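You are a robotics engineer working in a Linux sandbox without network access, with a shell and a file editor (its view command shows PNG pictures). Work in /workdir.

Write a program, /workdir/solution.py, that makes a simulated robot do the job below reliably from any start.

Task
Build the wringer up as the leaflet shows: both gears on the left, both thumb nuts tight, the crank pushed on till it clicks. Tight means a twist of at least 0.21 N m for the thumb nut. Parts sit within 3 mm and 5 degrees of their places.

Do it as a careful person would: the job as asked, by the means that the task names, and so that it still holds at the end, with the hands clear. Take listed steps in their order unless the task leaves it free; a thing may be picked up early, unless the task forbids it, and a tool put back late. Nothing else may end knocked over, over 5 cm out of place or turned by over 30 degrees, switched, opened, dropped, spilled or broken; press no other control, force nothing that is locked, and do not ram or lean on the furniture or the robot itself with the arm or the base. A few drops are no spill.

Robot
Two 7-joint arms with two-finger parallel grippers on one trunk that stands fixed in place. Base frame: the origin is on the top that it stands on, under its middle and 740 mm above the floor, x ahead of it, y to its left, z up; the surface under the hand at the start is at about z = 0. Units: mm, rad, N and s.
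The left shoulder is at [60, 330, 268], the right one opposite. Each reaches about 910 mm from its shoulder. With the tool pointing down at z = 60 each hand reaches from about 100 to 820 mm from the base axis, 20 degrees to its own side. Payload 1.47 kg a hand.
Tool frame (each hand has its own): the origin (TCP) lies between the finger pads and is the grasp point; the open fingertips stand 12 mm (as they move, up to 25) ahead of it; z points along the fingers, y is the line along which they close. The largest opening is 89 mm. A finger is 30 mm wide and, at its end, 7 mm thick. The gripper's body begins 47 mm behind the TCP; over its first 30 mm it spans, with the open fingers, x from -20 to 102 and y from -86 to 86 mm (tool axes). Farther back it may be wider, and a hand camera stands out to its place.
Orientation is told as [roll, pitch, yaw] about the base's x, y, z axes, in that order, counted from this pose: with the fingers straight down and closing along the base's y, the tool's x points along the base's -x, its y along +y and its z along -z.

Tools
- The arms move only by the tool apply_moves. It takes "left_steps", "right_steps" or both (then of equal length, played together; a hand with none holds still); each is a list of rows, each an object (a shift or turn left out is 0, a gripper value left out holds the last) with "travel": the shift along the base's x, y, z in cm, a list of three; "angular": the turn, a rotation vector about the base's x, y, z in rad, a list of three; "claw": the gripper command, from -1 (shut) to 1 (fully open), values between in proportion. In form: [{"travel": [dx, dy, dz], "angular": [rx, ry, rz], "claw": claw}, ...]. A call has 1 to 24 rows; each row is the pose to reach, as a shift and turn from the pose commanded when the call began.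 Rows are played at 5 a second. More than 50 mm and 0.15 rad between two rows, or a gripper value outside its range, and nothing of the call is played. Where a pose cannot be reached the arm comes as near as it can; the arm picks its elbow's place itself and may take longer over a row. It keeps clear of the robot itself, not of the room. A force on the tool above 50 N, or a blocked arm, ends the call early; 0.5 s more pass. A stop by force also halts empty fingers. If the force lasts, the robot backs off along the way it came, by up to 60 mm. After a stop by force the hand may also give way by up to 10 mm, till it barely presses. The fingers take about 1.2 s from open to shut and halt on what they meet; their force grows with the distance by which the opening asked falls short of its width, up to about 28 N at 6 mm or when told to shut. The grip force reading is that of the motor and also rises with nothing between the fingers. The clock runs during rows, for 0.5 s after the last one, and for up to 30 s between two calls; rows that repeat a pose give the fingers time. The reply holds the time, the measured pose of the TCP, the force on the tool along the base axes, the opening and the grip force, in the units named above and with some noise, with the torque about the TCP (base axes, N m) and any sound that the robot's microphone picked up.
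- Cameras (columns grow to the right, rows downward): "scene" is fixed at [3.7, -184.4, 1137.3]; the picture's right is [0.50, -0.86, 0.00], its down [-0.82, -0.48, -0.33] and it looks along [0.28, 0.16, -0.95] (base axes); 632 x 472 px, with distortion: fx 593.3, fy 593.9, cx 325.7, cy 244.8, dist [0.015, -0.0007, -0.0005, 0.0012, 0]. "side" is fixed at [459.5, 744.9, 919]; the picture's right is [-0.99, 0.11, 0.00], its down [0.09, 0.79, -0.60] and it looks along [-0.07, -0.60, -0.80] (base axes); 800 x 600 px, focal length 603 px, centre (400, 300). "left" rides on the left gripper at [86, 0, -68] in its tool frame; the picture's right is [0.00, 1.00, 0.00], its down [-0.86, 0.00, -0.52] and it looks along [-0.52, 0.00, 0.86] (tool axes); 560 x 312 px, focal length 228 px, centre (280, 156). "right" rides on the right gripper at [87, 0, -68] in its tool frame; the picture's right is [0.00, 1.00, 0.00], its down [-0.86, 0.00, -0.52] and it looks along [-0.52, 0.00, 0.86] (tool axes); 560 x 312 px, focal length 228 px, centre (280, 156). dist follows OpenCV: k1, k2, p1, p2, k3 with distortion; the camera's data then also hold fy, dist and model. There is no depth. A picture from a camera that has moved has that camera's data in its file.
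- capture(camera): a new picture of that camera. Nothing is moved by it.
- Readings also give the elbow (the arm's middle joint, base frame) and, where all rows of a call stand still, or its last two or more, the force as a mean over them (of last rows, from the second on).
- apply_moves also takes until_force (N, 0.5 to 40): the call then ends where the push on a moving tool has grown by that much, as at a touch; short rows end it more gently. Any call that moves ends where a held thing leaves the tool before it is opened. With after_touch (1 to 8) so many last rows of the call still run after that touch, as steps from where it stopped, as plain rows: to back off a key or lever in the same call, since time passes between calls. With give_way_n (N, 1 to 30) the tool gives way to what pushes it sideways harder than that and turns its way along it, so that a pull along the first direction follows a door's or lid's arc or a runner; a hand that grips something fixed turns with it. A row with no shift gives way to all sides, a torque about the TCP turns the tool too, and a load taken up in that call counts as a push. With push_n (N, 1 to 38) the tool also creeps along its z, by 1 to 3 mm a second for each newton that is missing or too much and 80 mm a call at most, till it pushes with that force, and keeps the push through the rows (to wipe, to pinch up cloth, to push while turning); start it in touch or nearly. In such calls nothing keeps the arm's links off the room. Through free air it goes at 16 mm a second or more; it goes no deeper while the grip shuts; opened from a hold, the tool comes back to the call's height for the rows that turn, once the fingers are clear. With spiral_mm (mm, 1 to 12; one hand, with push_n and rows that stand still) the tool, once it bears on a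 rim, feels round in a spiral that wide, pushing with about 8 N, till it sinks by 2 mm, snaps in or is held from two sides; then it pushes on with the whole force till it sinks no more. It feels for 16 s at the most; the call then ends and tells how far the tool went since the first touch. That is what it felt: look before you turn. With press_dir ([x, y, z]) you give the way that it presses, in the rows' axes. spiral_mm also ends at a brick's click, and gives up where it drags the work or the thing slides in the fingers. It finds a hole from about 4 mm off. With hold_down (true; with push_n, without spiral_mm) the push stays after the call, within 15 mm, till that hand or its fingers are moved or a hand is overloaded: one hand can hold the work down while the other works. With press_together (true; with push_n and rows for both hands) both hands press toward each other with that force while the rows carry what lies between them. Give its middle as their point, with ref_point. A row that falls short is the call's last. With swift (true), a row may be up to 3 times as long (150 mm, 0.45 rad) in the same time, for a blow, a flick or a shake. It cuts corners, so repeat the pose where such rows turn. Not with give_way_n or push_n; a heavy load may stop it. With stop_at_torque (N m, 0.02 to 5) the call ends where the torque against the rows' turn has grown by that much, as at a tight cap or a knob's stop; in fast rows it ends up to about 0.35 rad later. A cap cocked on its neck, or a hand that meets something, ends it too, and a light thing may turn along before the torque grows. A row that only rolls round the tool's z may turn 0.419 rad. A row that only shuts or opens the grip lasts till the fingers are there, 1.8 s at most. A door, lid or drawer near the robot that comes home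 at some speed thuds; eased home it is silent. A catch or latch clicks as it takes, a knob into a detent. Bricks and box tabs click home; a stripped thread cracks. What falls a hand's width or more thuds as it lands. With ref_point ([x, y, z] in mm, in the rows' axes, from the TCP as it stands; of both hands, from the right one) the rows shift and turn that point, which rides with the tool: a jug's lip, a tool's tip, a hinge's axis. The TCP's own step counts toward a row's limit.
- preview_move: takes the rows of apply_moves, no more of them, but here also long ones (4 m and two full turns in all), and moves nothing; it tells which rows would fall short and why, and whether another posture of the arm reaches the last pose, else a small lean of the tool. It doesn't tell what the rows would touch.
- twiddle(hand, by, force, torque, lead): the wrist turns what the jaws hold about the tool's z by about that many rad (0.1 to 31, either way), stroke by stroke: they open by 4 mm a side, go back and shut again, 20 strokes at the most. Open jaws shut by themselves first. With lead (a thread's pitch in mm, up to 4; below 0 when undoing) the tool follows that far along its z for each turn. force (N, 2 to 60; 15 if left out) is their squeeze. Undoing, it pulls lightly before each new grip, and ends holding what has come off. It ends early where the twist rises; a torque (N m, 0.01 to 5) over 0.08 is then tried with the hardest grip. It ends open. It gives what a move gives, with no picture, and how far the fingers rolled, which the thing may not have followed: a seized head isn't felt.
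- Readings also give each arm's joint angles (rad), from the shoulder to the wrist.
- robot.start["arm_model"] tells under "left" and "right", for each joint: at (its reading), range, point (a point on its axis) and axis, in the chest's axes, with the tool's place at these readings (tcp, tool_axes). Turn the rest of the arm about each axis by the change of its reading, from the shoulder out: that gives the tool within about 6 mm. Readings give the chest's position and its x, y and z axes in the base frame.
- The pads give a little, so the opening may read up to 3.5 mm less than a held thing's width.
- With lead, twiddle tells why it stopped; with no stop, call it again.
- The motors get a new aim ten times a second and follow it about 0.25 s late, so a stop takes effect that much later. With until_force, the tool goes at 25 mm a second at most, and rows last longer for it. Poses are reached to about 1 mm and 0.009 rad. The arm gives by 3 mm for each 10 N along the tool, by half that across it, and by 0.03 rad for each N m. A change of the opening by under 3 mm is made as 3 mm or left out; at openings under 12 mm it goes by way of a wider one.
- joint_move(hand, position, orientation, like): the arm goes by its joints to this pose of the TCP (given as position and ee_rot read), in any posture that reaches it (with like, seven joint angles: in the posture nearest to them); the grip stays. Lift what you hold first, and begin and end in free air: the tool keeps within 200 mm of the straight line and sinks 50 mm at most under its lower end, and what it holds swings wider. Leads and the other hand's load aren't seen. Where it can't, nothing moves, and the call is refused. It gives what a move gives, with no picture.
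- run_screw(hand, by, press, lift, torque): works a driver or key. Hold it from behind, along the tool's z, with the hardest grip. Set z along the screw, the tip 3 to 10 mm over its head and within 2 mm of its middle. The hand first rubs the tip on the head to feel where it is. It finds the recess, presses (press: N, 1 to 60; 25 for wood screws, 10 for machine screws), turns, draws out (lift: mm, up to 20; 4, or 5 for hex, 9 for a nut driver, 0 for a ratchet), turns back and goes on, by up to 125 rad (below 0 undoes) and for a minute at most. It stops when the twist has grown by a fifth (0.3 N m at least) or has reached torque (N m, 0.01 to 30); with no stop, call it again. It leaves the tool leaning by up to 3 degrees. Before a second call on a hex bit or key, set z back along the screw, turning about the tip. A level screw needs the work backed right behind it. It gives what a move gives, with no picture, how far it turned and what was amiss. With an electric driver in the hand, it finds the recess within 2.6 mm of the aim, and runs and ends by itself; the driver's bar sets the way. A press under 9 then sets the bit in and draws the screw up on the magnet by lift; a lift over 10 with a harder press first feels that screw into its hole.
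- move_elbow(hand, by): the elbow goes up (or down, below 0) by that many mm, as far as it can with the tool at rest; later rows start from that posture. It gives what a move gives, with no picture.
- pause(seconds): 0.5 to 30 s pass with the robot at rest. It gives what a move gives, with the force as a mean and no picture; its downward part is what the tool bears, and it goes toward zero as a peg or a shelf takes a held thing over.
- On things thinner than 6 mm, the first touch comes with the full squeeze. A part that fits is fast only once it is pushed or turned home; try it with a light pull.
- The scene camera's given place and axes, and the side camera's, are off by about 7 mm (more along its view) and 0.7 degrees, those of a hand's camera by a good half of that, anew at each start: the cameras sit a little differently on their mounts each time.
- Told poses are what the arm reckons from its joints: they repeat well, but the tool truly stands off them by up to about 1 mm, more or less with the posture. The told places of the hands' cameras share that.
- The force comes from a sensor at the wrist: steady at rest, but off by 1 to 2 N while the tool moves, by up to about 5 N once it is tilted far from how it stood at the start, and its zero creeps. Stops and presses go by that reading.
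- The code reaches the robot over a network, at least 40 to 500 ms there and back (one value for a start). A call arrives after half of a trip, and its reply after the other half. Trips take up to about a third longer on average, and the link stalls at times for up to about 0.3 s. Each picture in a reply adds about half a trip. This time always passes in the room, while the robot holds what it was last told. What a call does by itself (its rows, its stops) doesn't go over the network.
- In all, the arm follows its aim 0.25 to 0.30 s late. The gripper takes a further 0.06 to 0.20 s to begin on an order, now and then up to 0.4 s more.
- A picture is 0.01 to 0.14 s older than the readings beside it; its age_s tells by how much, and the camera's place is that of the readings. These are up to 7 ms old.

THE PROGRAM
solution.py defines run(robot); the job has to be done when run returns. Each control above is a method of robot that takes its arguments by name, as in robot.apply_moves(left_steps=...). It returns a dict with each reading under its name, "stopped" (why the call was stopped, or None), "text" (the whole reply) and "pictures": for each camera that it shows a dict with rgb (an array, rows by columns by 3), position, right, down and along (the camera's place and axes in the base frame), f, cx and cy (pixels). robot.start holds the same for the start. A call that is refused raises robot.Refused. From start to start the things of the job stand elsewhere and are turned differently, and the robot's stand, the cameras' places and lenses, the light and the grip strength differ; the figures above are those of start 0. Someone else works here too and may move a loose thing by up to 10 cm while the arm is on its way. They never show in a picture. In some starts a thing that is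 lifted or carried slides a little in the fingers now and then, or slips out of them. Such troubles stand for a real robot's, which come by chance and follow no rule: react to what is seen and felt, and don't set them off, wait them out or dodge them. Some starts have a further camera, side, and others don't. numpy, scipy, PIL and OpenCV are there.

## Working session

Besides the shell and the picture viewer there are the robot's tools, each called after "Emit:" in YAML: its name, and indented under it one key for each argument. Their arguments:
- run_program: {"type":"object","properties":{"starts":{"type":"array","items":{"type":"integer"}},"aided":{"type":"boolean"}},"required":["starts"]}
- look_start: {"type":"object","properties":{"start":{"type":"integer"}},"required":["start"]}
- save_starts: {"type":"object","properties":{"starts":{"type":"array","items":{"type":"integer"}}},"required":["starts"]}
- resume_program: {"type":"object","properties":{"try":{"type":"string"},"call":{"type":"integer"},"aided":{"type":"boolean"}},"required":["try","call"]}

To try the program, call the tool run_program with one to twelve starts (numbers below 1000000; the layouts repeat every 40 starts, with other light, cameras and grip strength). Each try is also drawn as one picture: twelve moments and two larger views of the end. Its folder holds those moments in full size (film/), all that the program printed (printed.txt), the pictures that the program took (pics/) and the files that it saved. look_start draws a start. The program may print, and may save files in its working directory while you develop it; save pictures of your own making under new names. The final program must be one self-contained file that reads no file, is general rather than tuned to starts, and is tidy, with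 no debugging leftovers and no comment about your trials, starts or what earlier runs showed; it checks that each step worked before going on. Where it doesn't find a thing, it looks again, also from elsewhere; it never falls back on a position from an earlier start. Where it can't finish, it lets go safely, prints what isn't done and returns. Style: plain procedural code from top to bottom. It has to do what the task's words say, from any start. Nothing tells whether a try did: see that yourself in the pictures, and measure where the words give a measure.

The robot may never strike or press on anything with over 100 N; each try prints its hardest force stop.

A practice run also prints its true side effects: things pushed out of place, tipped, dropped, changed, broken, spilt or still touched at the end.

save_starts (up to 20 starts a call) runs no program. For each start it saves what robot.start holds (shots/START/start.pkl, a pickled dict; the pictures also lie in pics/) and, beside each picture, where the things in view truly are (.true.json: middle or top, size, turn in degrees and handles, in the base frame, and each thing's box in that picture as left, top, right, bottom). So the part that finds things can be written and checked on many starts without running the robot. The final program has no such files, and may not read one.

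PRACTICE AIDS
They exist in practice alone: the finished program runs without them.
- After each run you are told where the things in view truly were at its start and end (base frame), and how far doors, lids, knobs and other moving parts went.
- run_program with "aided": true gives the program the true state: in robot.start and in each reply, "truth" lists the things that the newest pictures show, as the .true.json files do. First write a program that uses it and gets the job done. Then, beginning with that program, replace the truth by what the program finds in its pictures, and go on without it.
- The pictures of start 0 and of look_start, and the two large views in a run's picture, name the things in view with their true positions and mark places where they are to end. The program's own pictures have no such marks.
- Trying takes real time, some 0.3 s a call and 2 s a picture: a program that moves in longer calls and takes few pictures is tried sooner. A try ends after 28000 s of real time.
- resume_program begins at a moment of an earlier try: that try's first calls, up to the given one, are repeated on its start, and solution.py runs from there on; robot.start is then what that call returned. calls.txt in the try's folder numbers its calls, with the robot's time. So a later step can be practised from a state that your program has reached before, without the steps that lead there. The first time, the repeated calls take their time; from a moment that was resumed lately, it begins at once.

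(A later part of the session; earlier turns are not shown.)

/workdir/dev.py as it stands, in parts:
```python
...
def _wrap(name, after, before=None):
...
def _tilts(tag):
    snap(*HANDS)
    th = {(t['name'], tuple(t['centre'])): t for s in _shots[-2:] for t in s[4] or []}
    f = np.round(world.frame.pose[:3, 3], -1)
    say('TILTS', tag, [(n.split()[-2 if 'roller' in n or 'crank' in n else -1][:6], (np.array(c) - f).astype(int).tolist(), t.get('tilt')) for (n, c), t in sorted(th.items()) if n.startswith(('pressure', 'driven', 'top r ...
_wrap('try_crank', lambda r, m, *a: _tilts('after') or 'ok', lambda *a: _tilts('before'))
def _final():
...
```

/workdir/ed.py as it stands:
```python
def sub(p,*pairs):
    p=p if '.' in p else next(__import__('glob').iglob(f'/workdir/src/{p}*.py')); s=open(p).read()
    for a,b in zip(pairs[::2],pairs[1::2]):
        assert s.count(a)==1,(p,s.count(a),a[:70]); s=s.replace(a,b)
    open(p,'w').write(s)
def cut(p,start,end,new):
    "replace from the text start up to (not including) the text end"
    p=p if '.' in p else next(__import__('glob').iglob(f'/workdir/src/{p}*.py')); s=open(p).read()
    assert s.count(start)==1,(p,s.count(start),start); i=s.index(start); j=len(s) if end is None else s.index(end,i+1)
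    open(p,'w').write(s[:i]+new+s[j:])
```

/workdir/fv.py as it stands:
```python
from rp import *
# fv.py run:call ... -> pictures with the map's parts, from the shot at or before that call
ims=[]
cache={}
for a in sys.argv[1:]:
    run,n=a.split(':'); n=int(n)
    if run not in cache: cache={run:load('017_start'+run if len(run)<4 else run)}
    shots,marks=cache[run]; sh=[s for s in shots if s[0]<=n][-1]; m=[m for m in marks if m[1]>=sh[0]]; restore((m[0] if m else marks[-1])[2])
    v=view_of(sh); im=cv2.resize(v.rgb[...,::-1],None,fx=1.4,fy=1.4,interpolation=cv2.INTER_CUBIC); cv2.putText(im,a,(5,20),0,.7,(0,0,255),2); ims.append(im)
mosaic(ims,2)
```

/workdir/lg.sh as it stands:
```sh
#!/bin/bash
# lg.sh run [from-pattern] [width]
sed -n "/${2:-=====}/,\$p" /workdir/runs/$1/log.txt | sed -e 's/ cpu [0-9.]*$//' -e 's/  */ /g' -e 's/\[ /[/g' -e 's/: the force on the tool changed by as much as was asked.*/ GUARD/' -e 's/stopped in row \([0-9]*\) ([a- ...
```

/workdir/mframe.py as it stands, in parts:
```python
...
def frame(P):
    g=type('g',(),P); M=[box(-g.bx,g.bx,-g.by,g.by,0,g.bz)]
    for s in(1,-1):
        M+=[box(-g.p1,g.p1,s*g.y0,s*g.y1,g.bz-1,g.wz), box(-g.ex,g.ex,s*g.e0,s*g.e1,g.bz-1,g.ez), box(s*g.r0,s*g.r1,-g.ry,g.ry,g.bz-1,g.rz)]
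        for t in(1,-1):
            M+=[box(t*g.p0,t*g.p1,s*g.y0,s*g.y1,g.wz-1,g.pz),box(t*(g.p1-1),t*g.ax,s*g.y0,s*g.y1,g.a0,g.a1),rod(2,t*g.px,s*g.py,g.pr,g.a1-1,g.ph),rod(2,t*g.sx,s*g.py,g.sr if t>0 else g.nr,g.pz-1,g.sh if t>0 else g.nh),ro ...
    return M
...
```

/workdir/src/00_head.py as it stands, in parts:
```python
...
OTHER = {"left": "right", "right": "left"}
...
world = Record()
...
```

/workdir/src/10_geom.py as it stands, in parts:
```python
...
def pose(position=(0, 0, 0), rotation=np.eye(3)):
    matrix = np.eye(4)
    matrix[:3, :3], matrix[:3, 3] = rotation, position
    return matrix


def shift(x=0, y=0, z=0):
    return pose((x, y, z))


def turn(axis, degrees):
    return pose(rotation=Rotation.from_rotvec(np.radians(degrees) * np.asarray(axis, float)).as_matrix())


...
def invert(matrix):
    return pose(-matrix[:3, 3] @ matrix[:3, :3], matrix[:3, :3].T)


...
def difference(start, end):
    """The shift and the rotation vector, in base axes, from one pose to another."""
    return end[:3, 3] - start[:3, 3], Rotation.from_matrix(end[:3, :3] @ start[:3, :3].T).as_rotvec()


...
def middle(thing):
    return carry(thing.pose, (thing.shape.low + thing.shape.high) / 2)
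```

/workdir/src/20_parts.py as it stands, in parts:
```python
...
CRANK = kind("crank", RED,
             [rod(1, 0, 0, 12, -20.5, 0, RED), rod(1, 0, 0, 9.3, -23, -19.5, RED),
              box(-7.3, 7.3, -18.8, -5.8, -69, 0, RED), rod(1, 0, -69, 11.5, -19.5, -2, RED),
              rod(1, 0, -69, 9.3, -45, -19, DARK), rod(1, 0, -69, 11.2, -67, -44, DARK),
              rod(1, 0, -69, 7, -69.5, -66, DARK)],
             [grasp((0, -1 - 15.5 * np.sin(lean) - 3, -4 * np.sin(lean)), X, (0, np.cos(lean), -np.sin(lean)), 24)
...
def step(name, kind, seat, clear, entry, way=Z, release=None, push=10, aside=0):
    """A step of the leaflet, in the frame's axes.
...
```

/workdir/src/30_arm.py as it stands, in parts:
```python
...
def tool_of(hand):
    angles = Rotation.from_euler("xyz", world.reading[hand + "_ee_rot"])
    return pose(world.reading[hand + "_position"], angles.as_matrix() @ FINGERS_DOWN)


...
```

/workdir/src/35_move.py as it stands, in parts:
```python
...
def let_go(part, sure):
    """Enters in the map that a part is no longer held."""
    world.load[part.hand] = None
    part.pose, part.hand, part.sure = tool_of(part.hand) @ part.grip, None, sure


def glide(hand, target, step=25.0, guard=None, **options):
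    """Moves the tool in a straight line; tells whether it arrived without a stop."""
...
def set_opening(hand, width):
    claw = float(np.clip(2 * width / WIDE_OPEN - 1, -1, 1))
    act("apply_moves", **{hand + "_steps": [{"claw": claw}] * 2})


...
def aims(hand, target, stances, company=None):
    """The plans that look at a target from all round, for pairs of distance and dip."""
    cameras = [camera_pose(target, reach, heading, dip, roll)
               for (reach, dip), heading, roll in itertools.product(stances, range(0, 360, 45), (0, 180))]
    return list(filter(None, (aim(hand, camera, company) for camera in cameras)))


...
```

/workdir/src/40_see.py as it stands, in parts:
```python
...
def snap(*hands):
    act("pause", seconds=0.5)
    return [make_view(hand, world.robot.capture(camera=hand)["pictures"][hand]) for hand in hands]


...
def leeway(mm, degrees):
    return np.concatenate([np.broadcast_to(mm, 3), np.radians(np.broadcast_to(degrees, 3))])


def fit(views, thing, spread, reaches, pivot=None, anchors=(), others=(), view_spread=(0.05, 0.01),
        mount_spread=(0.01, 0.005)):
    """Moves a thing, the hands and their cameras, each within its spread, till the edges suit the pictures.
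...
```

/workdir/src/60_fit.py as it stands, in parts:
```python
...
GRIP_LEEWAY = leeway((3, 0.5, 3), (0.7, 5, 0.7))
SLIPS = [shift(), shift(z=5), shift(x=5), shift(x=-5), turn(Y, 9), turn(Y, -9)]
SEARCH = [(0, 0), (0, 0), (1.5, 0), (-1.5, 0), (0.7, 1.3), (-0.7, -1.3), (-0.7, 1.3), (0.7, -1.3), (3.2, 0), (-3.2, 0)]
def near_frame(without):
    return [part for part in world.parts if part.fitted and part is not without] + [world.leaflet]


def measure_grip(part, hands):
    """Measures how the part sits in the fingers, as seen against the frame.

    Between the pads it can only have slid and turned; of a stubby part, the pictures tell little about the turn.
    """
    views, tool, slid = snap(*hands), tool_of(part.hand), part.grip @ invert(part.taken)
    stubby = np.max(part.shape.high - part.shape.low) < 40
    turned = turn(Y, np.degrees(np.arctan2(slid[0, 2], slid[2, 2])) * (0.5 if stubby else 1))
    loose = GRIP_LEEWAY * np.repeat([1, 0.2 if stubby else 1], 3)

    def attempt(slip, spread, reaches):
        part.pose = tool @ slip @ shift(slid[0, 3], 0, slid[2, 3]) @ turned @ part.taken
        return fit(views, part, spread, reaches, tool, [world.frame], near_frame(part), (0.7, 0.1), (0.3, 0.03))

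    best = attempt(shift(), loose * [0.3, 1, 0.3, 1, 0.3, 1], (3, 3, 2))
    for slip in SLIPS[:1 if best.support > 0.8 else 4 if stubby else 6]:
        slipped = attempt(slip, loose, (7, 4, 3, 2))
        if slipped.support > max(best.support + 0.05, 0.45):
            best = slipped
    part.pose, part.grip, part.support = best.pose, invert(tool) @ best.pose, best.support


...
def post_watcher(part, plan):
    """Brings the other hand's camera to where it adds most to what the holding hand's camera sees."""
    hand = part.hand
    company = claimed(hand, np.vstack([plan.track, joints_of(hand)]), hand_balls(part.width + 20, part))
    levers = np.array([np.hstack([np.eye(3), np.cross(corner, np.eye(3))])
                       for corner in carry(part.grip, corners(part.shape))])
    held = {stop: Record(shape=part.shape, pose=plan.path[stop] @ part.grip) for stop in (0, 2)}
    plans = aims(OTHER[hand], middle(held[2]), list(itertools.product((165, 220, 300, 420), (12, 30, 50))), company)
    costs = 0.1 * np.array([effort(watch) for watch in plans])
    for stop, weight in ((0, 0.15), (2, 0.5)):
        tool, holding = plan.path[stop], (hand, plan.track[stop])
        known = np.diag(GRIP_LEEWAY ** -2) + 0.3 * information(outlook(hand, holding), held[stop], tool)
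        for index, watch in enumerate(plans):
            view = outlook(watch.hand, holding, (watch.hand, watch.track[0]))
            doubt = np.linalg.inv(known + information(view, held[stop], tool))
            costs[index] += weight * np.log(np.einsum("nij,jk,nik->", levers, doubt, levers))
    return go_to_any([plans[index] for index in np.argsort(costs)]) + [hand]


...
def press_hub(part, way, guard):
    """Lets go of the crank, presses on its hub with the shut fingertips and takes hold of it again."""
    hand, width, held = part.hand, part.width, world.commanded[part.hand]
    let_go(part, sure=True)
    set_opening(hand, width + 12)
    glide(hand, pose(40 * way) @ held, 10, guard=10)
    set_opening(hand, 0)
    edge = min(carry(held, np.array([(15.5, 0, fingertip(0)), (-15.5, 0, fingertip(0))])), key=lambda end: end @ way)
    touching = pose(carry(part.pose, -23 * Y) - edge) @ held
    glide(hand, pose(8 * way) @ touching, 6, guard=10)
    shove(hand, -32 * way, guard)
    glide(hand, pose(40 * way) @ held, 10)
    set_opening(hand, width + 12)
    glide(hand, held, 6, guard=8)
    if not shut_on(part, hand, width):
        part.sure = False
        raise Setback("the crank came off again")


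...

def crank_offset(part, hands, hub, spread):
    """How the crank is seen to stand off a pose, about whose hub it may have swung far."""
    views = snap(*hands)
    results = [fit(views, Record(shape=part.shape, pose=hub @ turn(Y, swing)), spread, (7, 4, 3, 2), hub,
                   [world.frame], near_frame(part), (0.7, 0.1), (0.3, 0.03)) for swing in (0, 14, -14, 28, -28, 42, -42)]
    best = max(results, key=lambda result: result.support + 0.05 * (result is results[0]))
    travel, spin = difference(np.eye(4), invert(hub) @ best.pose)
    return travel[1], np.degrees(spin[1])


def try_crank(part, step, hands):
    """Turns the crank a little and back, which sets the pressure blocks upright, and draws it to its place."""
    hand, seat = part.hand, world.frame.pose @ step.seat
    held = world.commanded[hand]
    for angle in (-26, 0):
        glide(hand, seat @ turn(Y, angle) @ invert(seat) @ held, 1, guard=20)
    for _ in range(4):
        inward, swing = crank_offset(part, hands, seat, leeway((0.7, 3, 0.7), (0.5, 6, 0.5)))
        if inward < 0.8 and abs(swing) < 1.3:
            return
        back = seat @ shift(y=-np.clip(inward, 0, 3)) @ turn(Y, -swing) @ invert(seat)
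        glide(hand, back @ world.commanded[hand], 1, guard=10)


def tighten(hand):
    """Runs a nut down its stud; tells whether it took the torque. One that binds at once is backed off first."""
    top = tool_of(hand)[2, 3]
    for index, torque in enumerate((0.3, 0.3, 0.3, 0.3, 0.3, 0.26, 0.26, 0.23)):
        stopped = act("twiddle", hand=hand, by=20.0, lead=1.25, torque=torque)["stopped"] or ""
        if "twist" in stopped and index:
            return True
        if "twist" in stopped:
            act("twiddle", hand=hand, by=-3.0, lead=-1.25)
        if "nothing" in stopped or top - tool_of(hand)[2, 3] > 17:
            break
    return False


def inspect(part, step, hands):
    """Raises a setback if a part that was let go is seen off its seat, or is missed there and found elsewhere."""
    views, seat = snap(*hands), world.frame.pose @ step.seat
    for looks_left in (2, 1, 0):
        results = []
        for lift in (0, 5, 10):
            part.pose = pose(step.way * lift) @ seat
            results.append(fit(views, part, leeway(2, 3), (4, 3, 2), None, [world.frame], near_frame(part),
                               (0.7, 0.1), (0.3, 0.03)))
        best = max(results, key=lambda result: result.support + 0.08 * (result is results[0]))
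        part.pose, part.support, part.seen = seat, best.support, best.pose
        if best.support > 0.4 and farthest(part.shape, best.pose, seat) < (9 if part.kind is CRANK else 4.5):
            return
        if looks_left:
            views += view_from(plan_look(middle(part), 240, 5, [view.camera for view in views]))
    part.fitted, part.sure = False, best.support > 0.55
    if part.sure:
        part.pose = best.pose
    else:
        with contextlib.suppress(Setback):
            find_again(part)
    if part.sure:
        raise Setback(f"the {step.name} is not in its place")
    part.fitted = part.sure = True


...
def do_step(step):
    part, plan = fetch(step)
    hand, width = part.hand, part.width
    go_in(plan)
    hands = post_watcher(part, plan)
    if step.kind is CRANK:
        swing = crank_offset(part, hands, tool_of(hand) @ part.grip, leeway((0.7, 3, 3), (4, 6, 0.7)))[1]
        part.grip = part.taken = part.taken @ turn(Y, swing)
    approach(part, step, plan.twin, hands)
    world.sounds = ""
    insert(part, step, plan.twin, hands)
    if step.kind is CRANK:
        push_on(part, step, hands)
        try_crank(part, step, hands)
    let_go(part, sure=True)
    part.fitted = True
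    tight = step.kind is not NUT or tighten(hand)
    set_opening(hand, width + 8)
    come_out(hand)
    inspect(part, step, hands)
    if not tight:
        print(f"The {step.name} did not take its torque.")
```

```bash
cd /workdir && python3 - <<'E'
from ed import *
cut('60','def crank_offset(','def tighten(','''def crank_offset(part, seat, hands):
    """How far the crank is seen to stand inward of its seat, and by how many degrees it has swung."""
    views, spread = snap(*hands), leeway((0.7, 3, 0.7), (0.5, 6, 0.5))
    results = [fit_to_frame(views, part, seat @ turn(Y, swing), spread, (7, 4, 3, 2), seat)
               for swing in range(-42, 43, 14)]
    travel, spin = difference(np.eye(4), invert(seat) @ max(results, key=lambda result: result.support).pose)
    return np.clip(travel[1], -END_PLAY, END_PLAY), np.degrees(spin[1])


def hang_crank(part, step, hand, hands):
    """Turns the crank to and fro, which sets the pressure blocks upright, till it hangs straight amid its play."""
    seat = world.frame.pose @ step.seat
    held, inward, swing = invert(seat) @ world.commanded[hand], END_PLAY, 0
    for _ in range(4):
        glide(hand, seat @ held, 6, guard=8)
        set_opening(hand, 0)
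        held = shift(y=-inward) @ held
        for angle in (-26, -swing):
            glide(hand, seat @ turn(Y, angle) @ held, 1, guard=20)
        set_opening(hand, part.width + 12)
        glide(hand, seat @ shift(y=-70) @ held, 10, guard=15)
        inward, swing = crank_offset(part, seat, hands)
        if abs(inward) < 1.3 and abs(swing) < 2:
            return


''')
sub('60','''    if step.kind is CRANK:
        swing = crank_offset(part, hands, tool_of(hand) @ part.grip, leeway((0.7, 3, 3), (4, 6, 0.7)))[1]
        part.grip = part.taken = part.taken @ turn(Y, swing)
''','',
'''        try_crank(part, step, hands)
    let_go(part, sure=True)
    part.fitted = True
''','''    let_go(part, sure=True)
    part.fitted = True
    if step.kind is CRANK:
        hang_crank(part, step, hand, hands)
''',
'''def measure_grip(part, hands):''','''def fit_to_frame(views, part, guess, spread, reaches, pivot=None):
    """Fits a part from a guess on, with the frame as the measure of where the cameras are."""
    guessed = Record(shape=part.shape, pose=guess, hand=part.hand)
    return fit(views, guessed, spread, reaches, pivot, [world.frame], near_frame(part), (0.7, 0.1), (0.3, 0.03))


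def measure_grip(part, hands):''',
'''        part.pose = tool @ slip @ shift(slid[0, 3], 0, slid[2, 3]) @ turned @ part.taken
        return fit(views, part, spread, reaches, tool, [world.frame], near_frame(part), (0.7, 0.1), (0.3, 0.03))
''','''        guess = tool @ slip @ shift(slid[0, 3], 0, slid[2, 3]) @ turned @ part.taken
        return fit_to_frame(views, part, guess, spread, reaches, tool)
''',
'''        results = []
        for lift in (0, 5, 10):
            part.pose = pose(step.way * lift) @ seat
            results.append(fit(views, part, leeway(2, 3), (4, 3, 2), None, [world.frame], near_frame(part),
                               (0.7, 0.1), (0.3, 0.03)))
''','''        results = [fit_to_frame(views, part, pose(step.way * lift) @ seat, leeway(2, 3), (4, 3, 2))
                   for lift in (0, 5, 10)]
''',
'''    plans = aims(OTHER[hand], middle(held[2]), list(itertools.product((165, 220, 300, 420), (12, 30, 50))), company)
''','''    plans = aims(OTHER[hand], middle(held[2]), WATCHES, company)
''',
'''SLIPS = [''','''WATCHES = [*itertools.product((165, 220, 300, 420), (12, 30, 50)), (240, 72), (300, 72), (420, 72)]
END_PLAY = 2.5
SLIPS = [''')
s=open('dev.py').read()
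s=s.replace("_wrap('try_crank', lambda r, m, *a: _tilts('after') or 'ok', lambda *a: _tilts('before'))","_wrap('crank_offset', lambda r, m, *a: np.round(r, 1))")
open('dev.py','w').write(s)
E
for s in 41 44 47 49; do ./lg.sh 018_start$s "=====" 220 | grep -B7 -A9 PRINT; echo ------; done
```

```text
[295 507] post_watcher ['right', 'left'] cam [-197. -314. 155.]
[298 508] mg 2 sup 0.88 change [0.7 0.3 -0.1 0.4 -0.1 0.2] at [0.8 0.8 223.9 0.6 -0.1 0. ] 
[303 514] mg 2 sup 0.88 change [-0.4 0.9 -0.1 0.1 0. -0. ] at [-0.3 1.1 140. -0.1 0.1 0. ] 
[306 518] insert at [0.8 -0.6 124.1 -0. 0.1 -0.1] F [-4.4, 1.5, 3.9]
[312 524] inspect [0.4 -0.4 -0.5 0.2 0. -0. ] sup 0.87 
[312 524] ===== left pressure block
[320 540] examine 0.00 [0. -0. 0.]
[320 540] PRINT left pressure block: the pressure block does not lie as it was seen
[322 542] ===== left pressure block
[332 558] examine 0.90 [-0.1 0.1 -0.2]
[337 566] pick_up pressure block left sup 0.90 moved [0.9 0.2 -0.1] width 23.2 cost 0.8 lean 20
[343 584] post_watcher ['right', 'left'] cam [112. 302. 201.]
[346 585] mg 2 sup 0.87 change [0.9 -0.7 -0. -0.1 0.1 -0. ] at [-0.5 110.1 211.9 -0.4 0.2 180. ] 
[351 590] mg 2 sup 0.65 change [-0.2 -0.1 0.5 0. -0.1 -0. ] at [0.2 110.1 166.1 0.5 -0.7 180. ] 
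[353 591] am left [349.7, 160.1, 189.0] [-1.1, -0.3, 0.0] 23.2 | row 4 GUARD
[357 594] mg 2 sup 0.64 change [-0.2 0. -0.3 -0. -0.1 -0. ] at [0.5 110. 165.3 -0.1 0.1 179.9] 
[360 598] insert at [-0.7 110. 138.1 -0.1 -0.2 180. ] F [2.6, 1.3, -1.0]
------
[305 588] mg 2 sup 0.88 change [0.4 0.4 -0.1 0.2 -0.1 0.1] at [0.7 0.1 139.6 0. -0.1 0.2] 
[308 592] insert at [0.2 -0.6 124.1 0.2 -0.1 -0.2] F [-2.1, 0.7, 3.3]
[314 598] inspect [-0.3 -0.8 -0.6 0.4 -0. -0.2] sup 0.88 
[314 598] ===== left pressure block
[321 608] examine 0.85 [-0.1 -0.4 0. ]
[326 616] pick_up pressure block right sup 0.85 moved [-0.4 -0.8 0. ] width 23.1 cost 0.3 lean 0
[329 620] joint_move right [417.0, -563.0, 146.8] [5.1, 6.0, 1.8] 0.0 | heard: thud / stopped (right hand): the held thing left the tool; the commanded pose is now the measured one
[329 621] PRINT left pressure block: the pressure block left the right hand
[329 621] ===== left pressure block
[336 630] examine 0.81 [0.3 -0.2 -0. ]
[341 637] pick_up pressure block right sup 0.81 moved [-0.3 -0.9 0. ] width 23.1 cost 0.2 lean 0
[344 648] post_watcher ['left', 'right'] cam [88. 720. 212.]
[347 649] mg 2 sup 0.82 change [0. -0.7 -0.1 -0.1 0.1 0.1] at [0.2 110.3 210.8 0.1 0.2 -179.8] 
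[352 654] mg 2 sup 0.77 change [-0.3 -0.4 0.3 -0. -0. -0. ] at [0.1 110.5 166.5 0.1 0.2 -179.9] 
[354 656] am right [340.3, -139.1, 189.0] [-0.5, -0.4, -0.1] 23.1 | row 4 GUARD
[358 660] mg 2 sup 0.76 change [-0.6 0.2 0.4 0. 0. -0. ] at [0.1 109.8 166.4 -0.1 0.4 179.6] 
[361 665] insert at [0.5 110.1 138.8 -0.3 -0. 179.8] F [6.0, 0.3, 0.8]
------
[484 979] mg 2 sup 0.89 change [-0.2 -0.9 -0.2 -0.2 0.1 -0. ] at [-0.6 -1. 212.1 -0. 0.2 -0. ] 
[489 984] mg 2 sup 0.88 change [-0.1 -0.1 0.3 0. -0.1 0.1] at [0.3 0. 188.4 -0.2 -0.3 -0. ] 
[491 987] am right [290.6, 1.2, 182.6] [-0.1, 0.2, -2.5] 56.1 | row 7 GUARD
[491 989] insert at [0.3 0.4 161.1 -0.1 0.1 0. ] F [-0.1, 0.2, -2.5]
[497 995] inspect [0.4 0.3 0.9 0.1 -0.1 -0.1] sup 0.93 
[497 995] ===== left thumb nut
[506 1011] examine 0.00 [0. 0. 0.]
[506 1011] PRINT left thumb nut: the thumb nut does not lie as it was seen
[508 1014] ===== left thumb nut
[516 1029] examine 0.92 [-0. 0. -0.1]
[521 1038] pick_up thumb nut left sup 0.92 moved [0.1 0.1 -0.1] width 26.7 cost 0.2 lean 0
[525 1051] post_watcher ['right', 'left'] cam [71. 177. 234.]
[528 1052] mg 2 sup 0.90 change [0.6 -0.1 0.5 -0. 0.2 0. ] at [19.8 110. 214.3 -0.1 0.3 149.8] 
[533 1057] mg 2 sup 0.93 change [-0.4 -0.2 -0.1 0. 0.1 -0. ] at [20.2 110.1 187.7 -0.2 -0.4 150.3] 
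[535 1061] insert at [20.3 110.2 180.1 -0.3 0.4 149.8] F [-0.3, 0.0, -0.3]
[536 1061] twiddle left [309.7, 109.9, 205.4] [-0.1, 0.1, 0.4] 41.1 | fingers rolled: 19.548 / strokes: 7
[537 1127] twiddle left [309.5, 109.5, 202.2] [0.0, -0.2, 0.4] 41.1 | fingers rolled: 15.708 / strokes: 6
------
[384 811] route none
[384 811] route none
[384 811] route none
[384 811] route none
[385 843] REFUSED joint_move right it found no way there; nothing moved
[385 843] from [1.47, -0.65, 1.05, 2.4, -0.23, 1.97, 2.3] to [1.31, -1.61, -0.52, 3.13, -0.4, 1.33, -1.26] other [1.25, -0.17, -1.84, 1.5, -0.01, 1.9, 0.72] [147.1 -160.4 171.8 -49.4 -163.8 -24.1]
[385 843] preview right hand would fall short: row 1 (row 1: the arm would meet the robot's body; short by 108.0 mm and 1.361 rad; another posture of the arm reaches the last pose)
[386 843] PRINT right pressure block: no clear way for the right arm
[389 850] am right [18.8, -196.7, 26.7] [1.4, -1.2, 0.5] 22.9 | row 7 GUARD
[397 868] identify 1 views at [27.8 -198.1]: pressure block 0.85 [27.1 -198.8 11. ] up [0. 0. 1.]
[397 868] route none
[397 868] route none
[397 868] route none
[397 868] route none
[397 868] route none
[397 868] route none
[397 868] route none
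------
```

```bash
cd /workdir && ./lg.sh 018_start49 "===== left pressure" 250 | sed -n '1,/===== left spring/p' | uniq -c -f2 | cut -c5-
```

```text
  1 [312 654] ===== left pressure block
  1 [321 674] examine 0.75 [-0.4 -0.4 0.1]
  1 [326 684] pick_up pressure block left sup 0.75 moved [-0.9 -1.8 -0. ] width 23.2 cost 0.9 lean 20
  1 [331 700] post_watcher ['right', 'left'] cam [26. 149. 212.]
  1 [334 701] mg 2 sup 0.87 change [2.4 0.1 0.4 -0. 0.4 -0.1] at [-2.5 109.5 211.9 -0.3 -0. 179.8] 
  1 [339 708] mg 2 sup 0.79 change [0. -0.1 0.1 0. -0.2 0. ] at [0.2 109.9 165.9 0. -0. 179.9] 
  1 [341 711] am left [301.1, 210.0, 189.3] [-1.0, 0.7, -0.5] 23.2 | row 4 GUARD
  1 [345 715] mg 2 sup 0.81 change [0.3 0.4 0.3 0. -0.1 0. ] at [-0.3 110. 166.8 -0.1 0. -179.7] 
  1 [347 718] am left [301.1, 210.6, 189.0] [-0.2, 0.6, 0.1] 23.2 | row 4 GUARD
  1 [351 722] mg 2 sup 0.75 change [0.2 -0.1 -0.3 0. -0.1 0. ] at [-0.5 110.4 166. 0.2 0. 179.9] 
  1 [354 726] am left [302.9, 210.7, 191.0] [-0.4, 0.8, 0.5] 23.2 | row 3 GUARD
  1 [358 730] mg 2 sup 0.80 change [0.1 -0. 0.4 -0. -0. 0. ] at [1.4 110.4 166.1 0.1 0.1 179.9] 
  1 [362 738] insert at [-1.3 109.5 138.1 1.4 0. -179.6] F [5.0, -0.1, -2.1]
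  1 [368 744] inspect [0.5 0.5 -0.4 0.9 -4.2 -0.2] sup 0.82 
  1 [368 744] ===== right pressure block
  1 [368 744] plan_relay True
  3 [369 757] route none
  1 [378 796] examine 0.85 [-0.2 0.3 0.1]
  1 [383 806] pick_up pressure block right sup 0.85 moved [0.9 0.9 -0. ] width 22.9 cost 3.0 lean 65
  8 [383 806] route none
  1 [385 843] REFUSED joint_move right it found no way there; nothing moved
  1 [385 843] from [1.47, -0.65, 1.05, 2.4, -0.23, 1.97, 2.3] to [1.31, -1.61, -0.52, 3.13, -0.4, 1.33, -1.26] other [1.25, -0.17, -1.84, 1.5, -0.01, 1.9, 0.72] [147.1 -160.4 171.8 -49.4 -163.8 -24.1]
  1 [385 843] preview right hand would fall short: row 1 (row 1: the arm would meet the robot's body; short by 108.0 mm and 1.361 rad; another posture of the arm reaches the last pose)
  1 [386 843] PRINT right pressure block: no clear way for the right arm
  1 [389 850] am right [18.8, -196.7, 26.7] [1.4, -1.2, 0.5] 22.9 | row 7 GUARD
  1 [397 868] identify 1 views at [27.8 -198.1]: pressure block 0.85 [27.1 -198.8 11. ] up [0. 0. 1.]
  9 [397 868] route none
  1 [404 888] identify 2 views at [27.8 -198.1]: pressure block 0.91 [27.7 -198.4 10.9] up [-0. 0. 1.]
  1 [404 888] put_down pressure block at [17.8 -197.7 26.6]
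  1 [404 888] ===== right pressure block
  1 [404 888] plan_relay True
  1 [412 914] examine 0.91 [-0.1 -0. 0.1]
  1 [417 924] pick_up pressure block right sup 0.91 moved [0.3 0.6 -0. ] width 22.9 cost 3.0 lean 65
  3 [417 924] route none
  1 [420 938] REFUSED joint_move right it found no way there; nothing moved
  1 [420 938] from [1.51, -1.44, 0.69, 2.88, -0.4, 1.73, 0.92] to [-0.3, 0.04, 0.49, 2.68, 0.85, 1.39, -2.77] other [1.27, -0.17, -1.86, 1.5, -0.01, 1.9, 0.71] [213. -123. 111.7 -44.8 -108.1 -28.5]
  1 [420 938] preview right hand would fall short: row 1 (row 1: the arm would meet the robot's body; short by 204.0 mm and 1.885 rad; another posture of the arm reaches the last pose)
  1 [425 950] am right [181.2, -91.8, 26.4] [1.7, 0.4, -0.2] 22.9 | row 7 GUARD
  1 [433 970] identify 1 views at [174.6 -85.3]: pressure block 0.91 [173.7 -85.9 11.1] up [-0. 0. 1.]
  1 [433 970] put_down pressure block at [181.5 -91.4 26.7]
  1 [440 982] examine 0.88 [-0.1 0.2 0.1]
  1 [445 992] pick_up pressure block left sup 0.88 moved [0.3 -0.1 0.1] width 23.2 cost 0.2 lean 0
  1 [450 1007] post_watcher ['right', 'left'] cam [116. -139. 211.]
  1 [453 1008] mg 2 sup 0.75 change [0.9 0.2 0.3 0. 0. -0. ] at [-0.8 -110.7 211.1 -0.2 0.4 179.9] 
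  1 [458 1016] mg 2 sup 0.64 change [0.1 0.1 -0.1 -0. 0. 0. ] at [0.1 -109.7 166. -0.2 -0.4 179.9] 
  1 [461 1022] insert at [-0.9 -109.7 138.1 -0.4 -0. -179.6] F [2.1, -0.7, -0.9]
  1 [467 1028] inspect [-0.2 0. -0.2 -0.4 -1.6 -0.8] sup 0.87 
  1 [467 1028] ===== left spring
```

```bash
cd /workdir && python3 fv.py 018_start42:157 43:557 46:286 46:389 46:1255 53:480 2>&1 | tail -3
```

```text
(no output)
```

View /workdir/v/a.png

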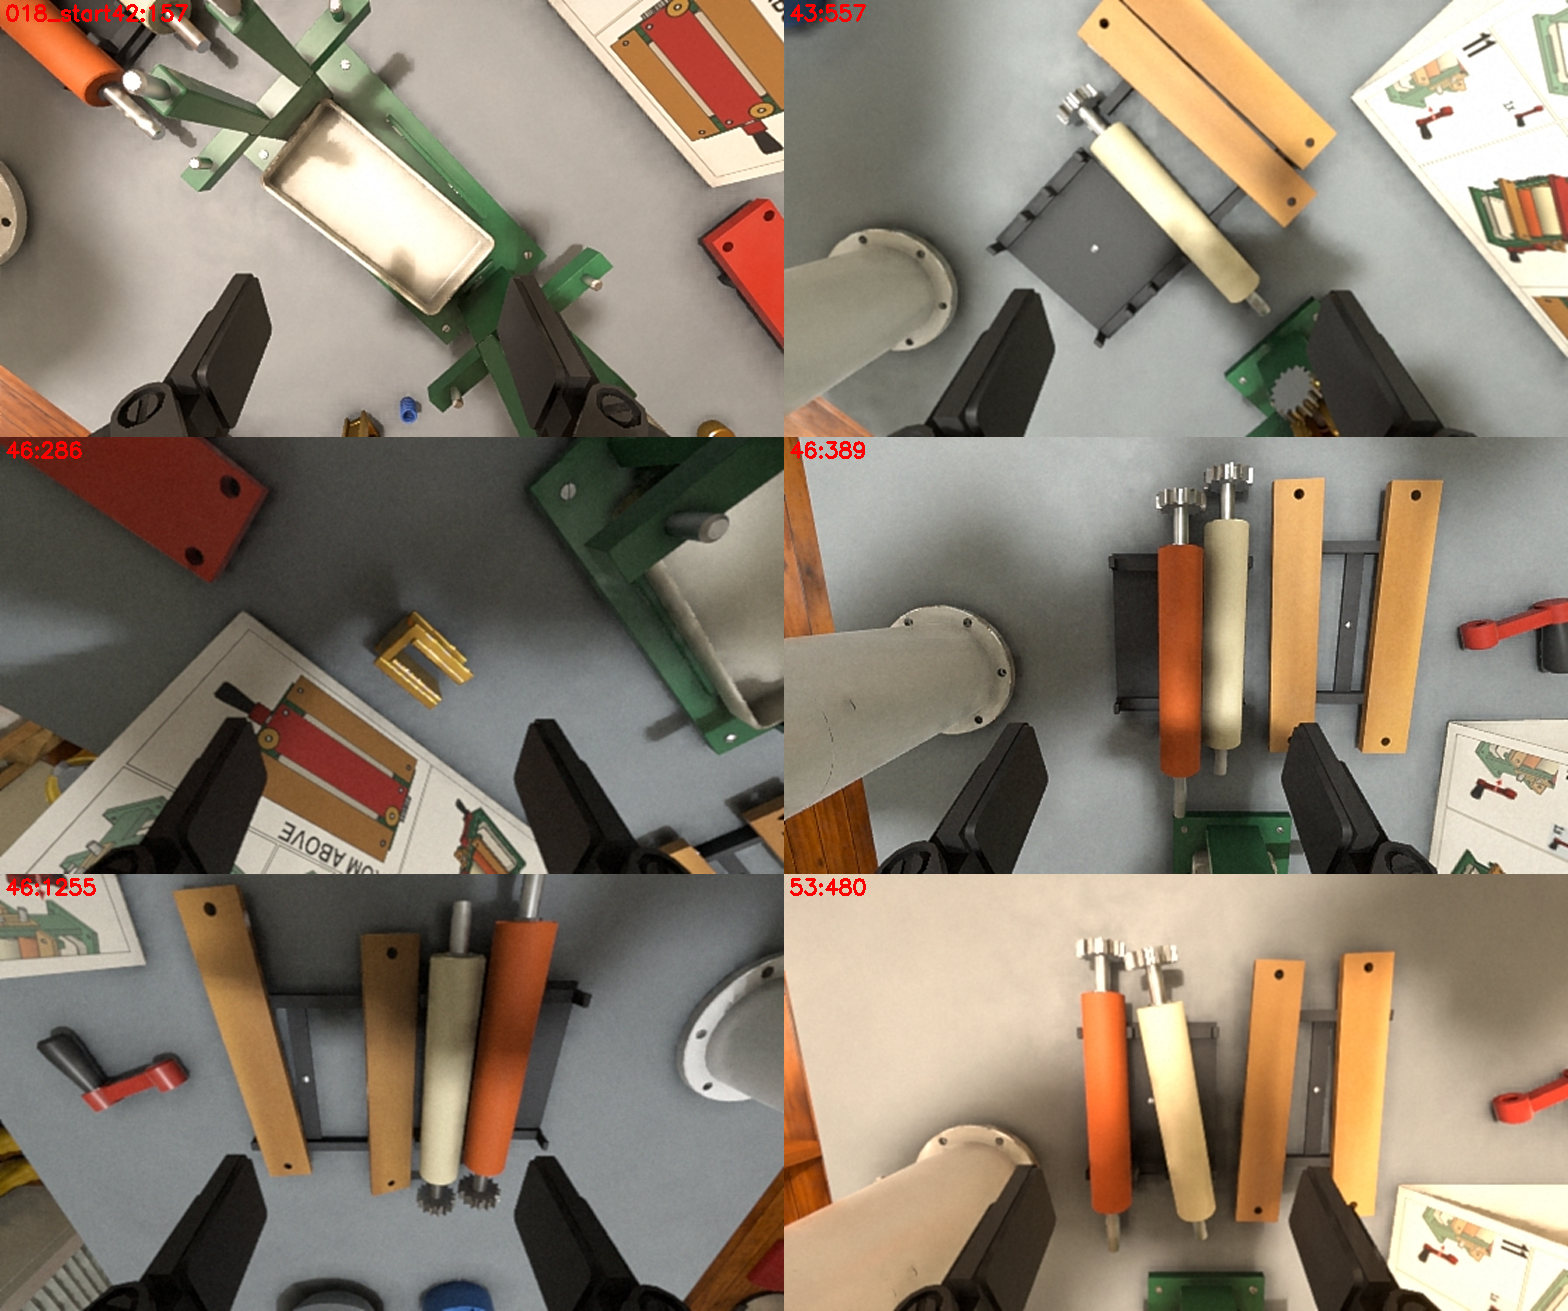

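```bash
cd /workdir && for s in 40 43 45 46 50 53; do echo "#### $s"; ./lg.sh 017_start$s "=====" 170 | grep -E 'plan_relay False|FAILED|DROP|claim|PRINT' | awk '{k=$0; sub(/^\[[0-9]* [0-9]*\] /,"",k); if(k!=p) print; p=k}' | grep -B4 -E 'FAILED' | grep -v '^--' ; done 2>&1 | cut -c1-150 | head -130
```

```text
#### 40
[1082 2332] PRINT right thumb nut: the right hand does not reach the thumb nut
[1092 2359] PRINT right thumb nut: the left hand does not reach the thumb nut
[1123 2450] PRINT right thumb nut: the right hand does not reach the thumb nut
[1141 2500] PRINT right thumb nut: the left hand does not reach the thumb nut
[1142 2502] FAILED right thumb nut the right thumb nut could not be fitted
#### 43
[599 1091] PRINT top roller: no way was found to bring the top roller to its place
[605 1099] claim TRUTH [([316.0, 186.0, 18.0], -3.0, 90)]
[605 1099] plan_relay False
[605 1099] PRINT top roller: no way was found to bring the top roller to its place
[605 1099] FAILED top roller the top roller could not be fitted
[1616 3127] claim TRUTH [([174.0, -146.0, 8.0], 90.0, 90), ([174.0, -145.0, 8.0], -90.0, 90)]
[1640 3177] claim TRUTH [([174.0, -145.0, 8.0], -90.0, 90), ([174.0, -144.0, 8.0], 90.0, 90)]
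[1667 3236] claim TRUTH [([174.0, -144.0, 8.0], -90.0, 90)]
[1667 3236] PRINT right spring: no way was found to bring the right spring to its place
[1667 3236] FAILED right spring the right spring could not be fitted
[2699 5387] claim TRUTH [([349.0, -285.0, 13.0], -45.0, 90)]
[2729 5451] claim TRUTH [([349.0, -285.0, 13.0], -180.0, 90)]
[2754 5505] claim TRUTH [([349.0, -285.0, 13.0], -180.0, 90), ([350.0, -285.0, 13.0], -45.0, 90)]
[2754 5505] PRINT right thumb nut: no way was found to bring the right thumb nut to its place
[2754 5505] FAILED right thumb nut the right thumb nut could not be fitted
[3284 6465] PRINT crank: no way was found to bring the crank to its place
[3327 6542] claim TRUTH [([573.0, 119.0, 15.0], 81.0, 88)]
[3327 6542] plan_relay False
[3327 6542] PRINT crank: no way was found to bring the crank to its place
[3327 6542] FAILED crank the crank could not be fitted
#### 45
[766 1360] DROP pressure spring tilt -55 pace 10 from [170.6 -619.2 156.5]
[766 1360] PRINT left spring: dropped on purpose
[886 1560] PRINT right spring: the pressure spring was not found
[886 1560] PRINT right spring: not found again
[886 1560] FAILED right spring the right spring could not be fitted
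[1038 1842] PRINT right thumb nut: no way was found to bring the right thumb nut to its place
[1044 1856] claim TRUTH [([32.0, -411.0, 13.0], -55.0, 90)]
[1044 1856] plan_relay False
[1044 1856] PRINT right thumb nut: no way was found to bring the right thumb nut to its place
[1044 1856] FAILED right thumb nut the right thumb nut could not be fitted
[1169 2050] PRINT crank: dropped on purpose
[1216 2129] claim TRUTH [([32.0, -411.0, 13.0], -55.0, 90)]
[1270 2212] PRINT crank: the crank was not found
[1270 2212] PRINT crank: not found again
[1270 2212] FAILED crank the crank could not be fitted
#### 46
[356 707] PRINT right bearing fork: no way was found to bring the right bearing fork to its place
[366 730] claim TRUTH [([504.0, -43.0, 12.0], 82.0, 90)]
[366 730] plan_relay False
[366 730] PRINT right bearing fork: no way was found to bring the right bearing fork to its place
[366 730] FAILED right bearing fork the right bearing fork could not be fitted
[488 969] claim TRUTH [([285.0, 340.0, 41.0], 0.0, 90)]
[497 990] claim TRUTH [([504.0, -43.0, 12.0], 82.0, 90)]
[497 990] plan_relay False
[497 990] PRINT driven roller: no way was found to bring the driven roller to its place
[497 990] FAILED driven roller the driven roller could not be fitted
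[600 1197] PRINT top roller: no way was found to bring the top roller to its place
[613 1224] claim TRUTH [([323.0, 369.0, 30.0], -180.0, 90)]
[613 1224] plan_relay False
[613 1224] PRINT top roller: no way was found to bring the top roller to its place
[613 1224] FAILED top roller the top roller could not be fitted
[1300 2565] PRINT far feed board: no way was found to bring the far feed board to its place
[1306 2577] claim TRUTH []
[1306 2577] plan_relay False
[1306 2577] PRINT far feed board: no way was found to bring the far feed board to its place
[1306 2577] FAILED far feed board the far feed board could not be fitted
#### 50
[242 496] PRINT left bearing fork: dropped on purpose
[288 576] claim TRUTH [([279.0, -411.0, 11.0], 22.0, 0)]
[390 768] PRINT right bearing fork: the bearing fork was not found
[390 768] PRINT right bearing fork: not found again
[390 768] FAILED right bearing fork the right bearing fork could not be fitted
[666 1363] PRINT driven roller: no way was found to bring the driven roller to its place
[693 1421] claim TRUTH [([285.0, 242.0, 41.0], 0.0, 90)]
[722 1483] plan_relay False
[722 1483] PRINT driven roller: no way was found to bring the driven roller to its place
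[722 1483] FAILED driven roller the driven roller could not be fitted
[956 1979] PRINT top roller: no way was found to bring the top roller to its place
[964 1998] claim TRUTH [([322.0, 269.0, 30.0], -180.0, 90)]
[967 2002] plan_relay False
[967 2002] PRINT top roller: no way was found to bring the top roller to its place
[967 2002] FAILED top roller the top roller could not be fitted
[1237 2553] claim TRUTH [([210.0, -130.0, 9.0], -21.0, 0), ([211.0, -130.0, 9.0], -21.0, 0)]
[1288 2639] claim TRUTH [([322.0, 269.0, 30.0], -180.0, 90)]
[1358 2767] PRINT right spring: the pressure spring was not found
[1358 2767] PRINT right spring: not found again
[1358 2767] FAILED right spring the right spring could not be fitted
[1609 3253] claim TRUTH [([216.0, -311.0, 11.0], 169.0, 0)]
[1643 3316] claim TRUTH [([212.0, -199.0, 11.0], 176.0, 0)]
[1664 3363] PRINT right thumb nut: the thumb nut was not found
[1664 3363] PRINT right thumb nut: not found again
[1664 3363] FAILED right thumb nut the right thumb nut could not be fitted
#### 53
[235 435] DROP bearing fork tilt 0 pace 0 from [130.6 37.8 168. ]
[235 435] PRINT left bearing fork: dropped on purpose
[386 687] PRINT right bearing fork: the bearing fork was not found
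[386 687] PRINT right bearing fork: not found again
[386 687] FAILED right bearing fork the right bearing fork could not be fitted
[471 842] DROP top roller tilt 0 pace 0 from [285.6 416.1 180.5]
[471 842] PRINT top roller: dropped on purpose
[735 1324] PRINT top roller: the top roller was not found
[735 1324] PRINT top roller: not found again
[735 1324] FAILED top roller the top roller could not be fitted
[1645 2985] DROP crank tilt -8 pace 10 from [561.7 381.5 126. ]
[1645 2985] PRINT crank: dropped on purpose
[1926 3504] PRINT crank: the crank was not found
[1926 3504] PRINT crank: not found again
[1926 3504] FAILED crank the crank could not be fitted
```

```bash
cd /workdir && cat t_drop.py; ls runs/017_start43 | head -30
```

```text
from t_plan import *
EXTRA={'drip pan':[Z],'top bar':[X],'feed board':[X]}
def dropped(p,rng):
    k=p.kind; m=middle(p); goal=middle(world.frame)
    rests=list(k.rests if k is not BOARD else k.rests[:1])
    for _ in range(200):
        sh=rng.choice([0,0,rng.uniform(0,.3),rng.uniform(0,1)]); c=m+(goal-m)*sh+rng.normal(size=3)*rng.choice([25,60,100])
        i=rng.integers(len(rests)); lie=shift(*c[:2])@turn(Z,rng.uniform(0,360) if not is_large(k) or k is CRANK else heading_of(p.pose)+rng.normal()*40)@rested(k,rests[i])
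        b=balls(k.shape); pts=carry(shift(z=.6)@lie,b[:,:3])
        bases=[Record(shape=solid([rod(2,0,0,72,0,200,DARK)]),pose=shift(60,y)) for y in (330,-330)]
        if c[0]<690 and c[0]>0 and c[1]>world.frame.pose[1,3]-480 and c[1]<world.frame.pose[1,3]+540 and room(pts,b[:,3],obstacles(p)+world.racks+bases).min()>0: return lie,i
    return None,None
if __name__=='__main__':
  rng=np.random.default_rng(int(sys.argv[1])); 
  for s in map(int,sys.argv[2:]):
    try: scene(s)
    except StopIteration: continue
    for j,st in enumerate(STEPS):
        spares=[p for p in world.parts if p.kind is st.kind and not p.fitted and p.sure]
        if not spares: continue
        p=spares[0]; lie,i=dropped(p,rng)
        if lie is not None:
            p.pose=lie; m=middle(p); t=time.time(); b=balls(p.shape); g=room(carry(lie,b[:,:3])+[0,0,0],b[:,3]*0,[],0).min()
            near=min(np.min(distance(o.shape,carry(invert(o.pose),carry(lie,b[:,:3])))-b[:,3]) for o in obstacles(p)+world.racks)
            _,o=dry(st,[p]); print(s,j,p.kind.name.split()[-1],'rest',i,m[:2].round(),f'near {near:.0f} col {from_columns(m):.0f}',o,flush=True)
            if 'FAIL' in o: pickle.dump((s,j,lie),open(f'v/fail_{s}_{j}_{sys.argv[1]}.pkl','wb'))
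        p.fitted=True; p.pose=world.frame.pose@st.seat
calls.txt
ck_00_134.bin
ck_00_151.bin
ck_00_167.bin
ck_00_188.bin
ck_00_212.bin
ck_01_261.bin
ck_01_278.bin
ck_02_313.bin
ck_02_339.bin
ck_02_413.bin
ck_03_475.bin
ck_03_493.bin
ck_04_533.bin
ck_04_550.bin
ck_04_557.bin
ck_04_563.bin
ck_04_569.bin
ck_04_575.bin
ck_04_581.bin
ck_04_587.bin
ck_04_593.bin
ck_04_599.bin
ck_05_605.bin
ck_05_623.bin
ck_06_646.bin
ck_06_678.bin
ck_07_719.bin
ck_07_735.bin
ck_08_1092.bin
```

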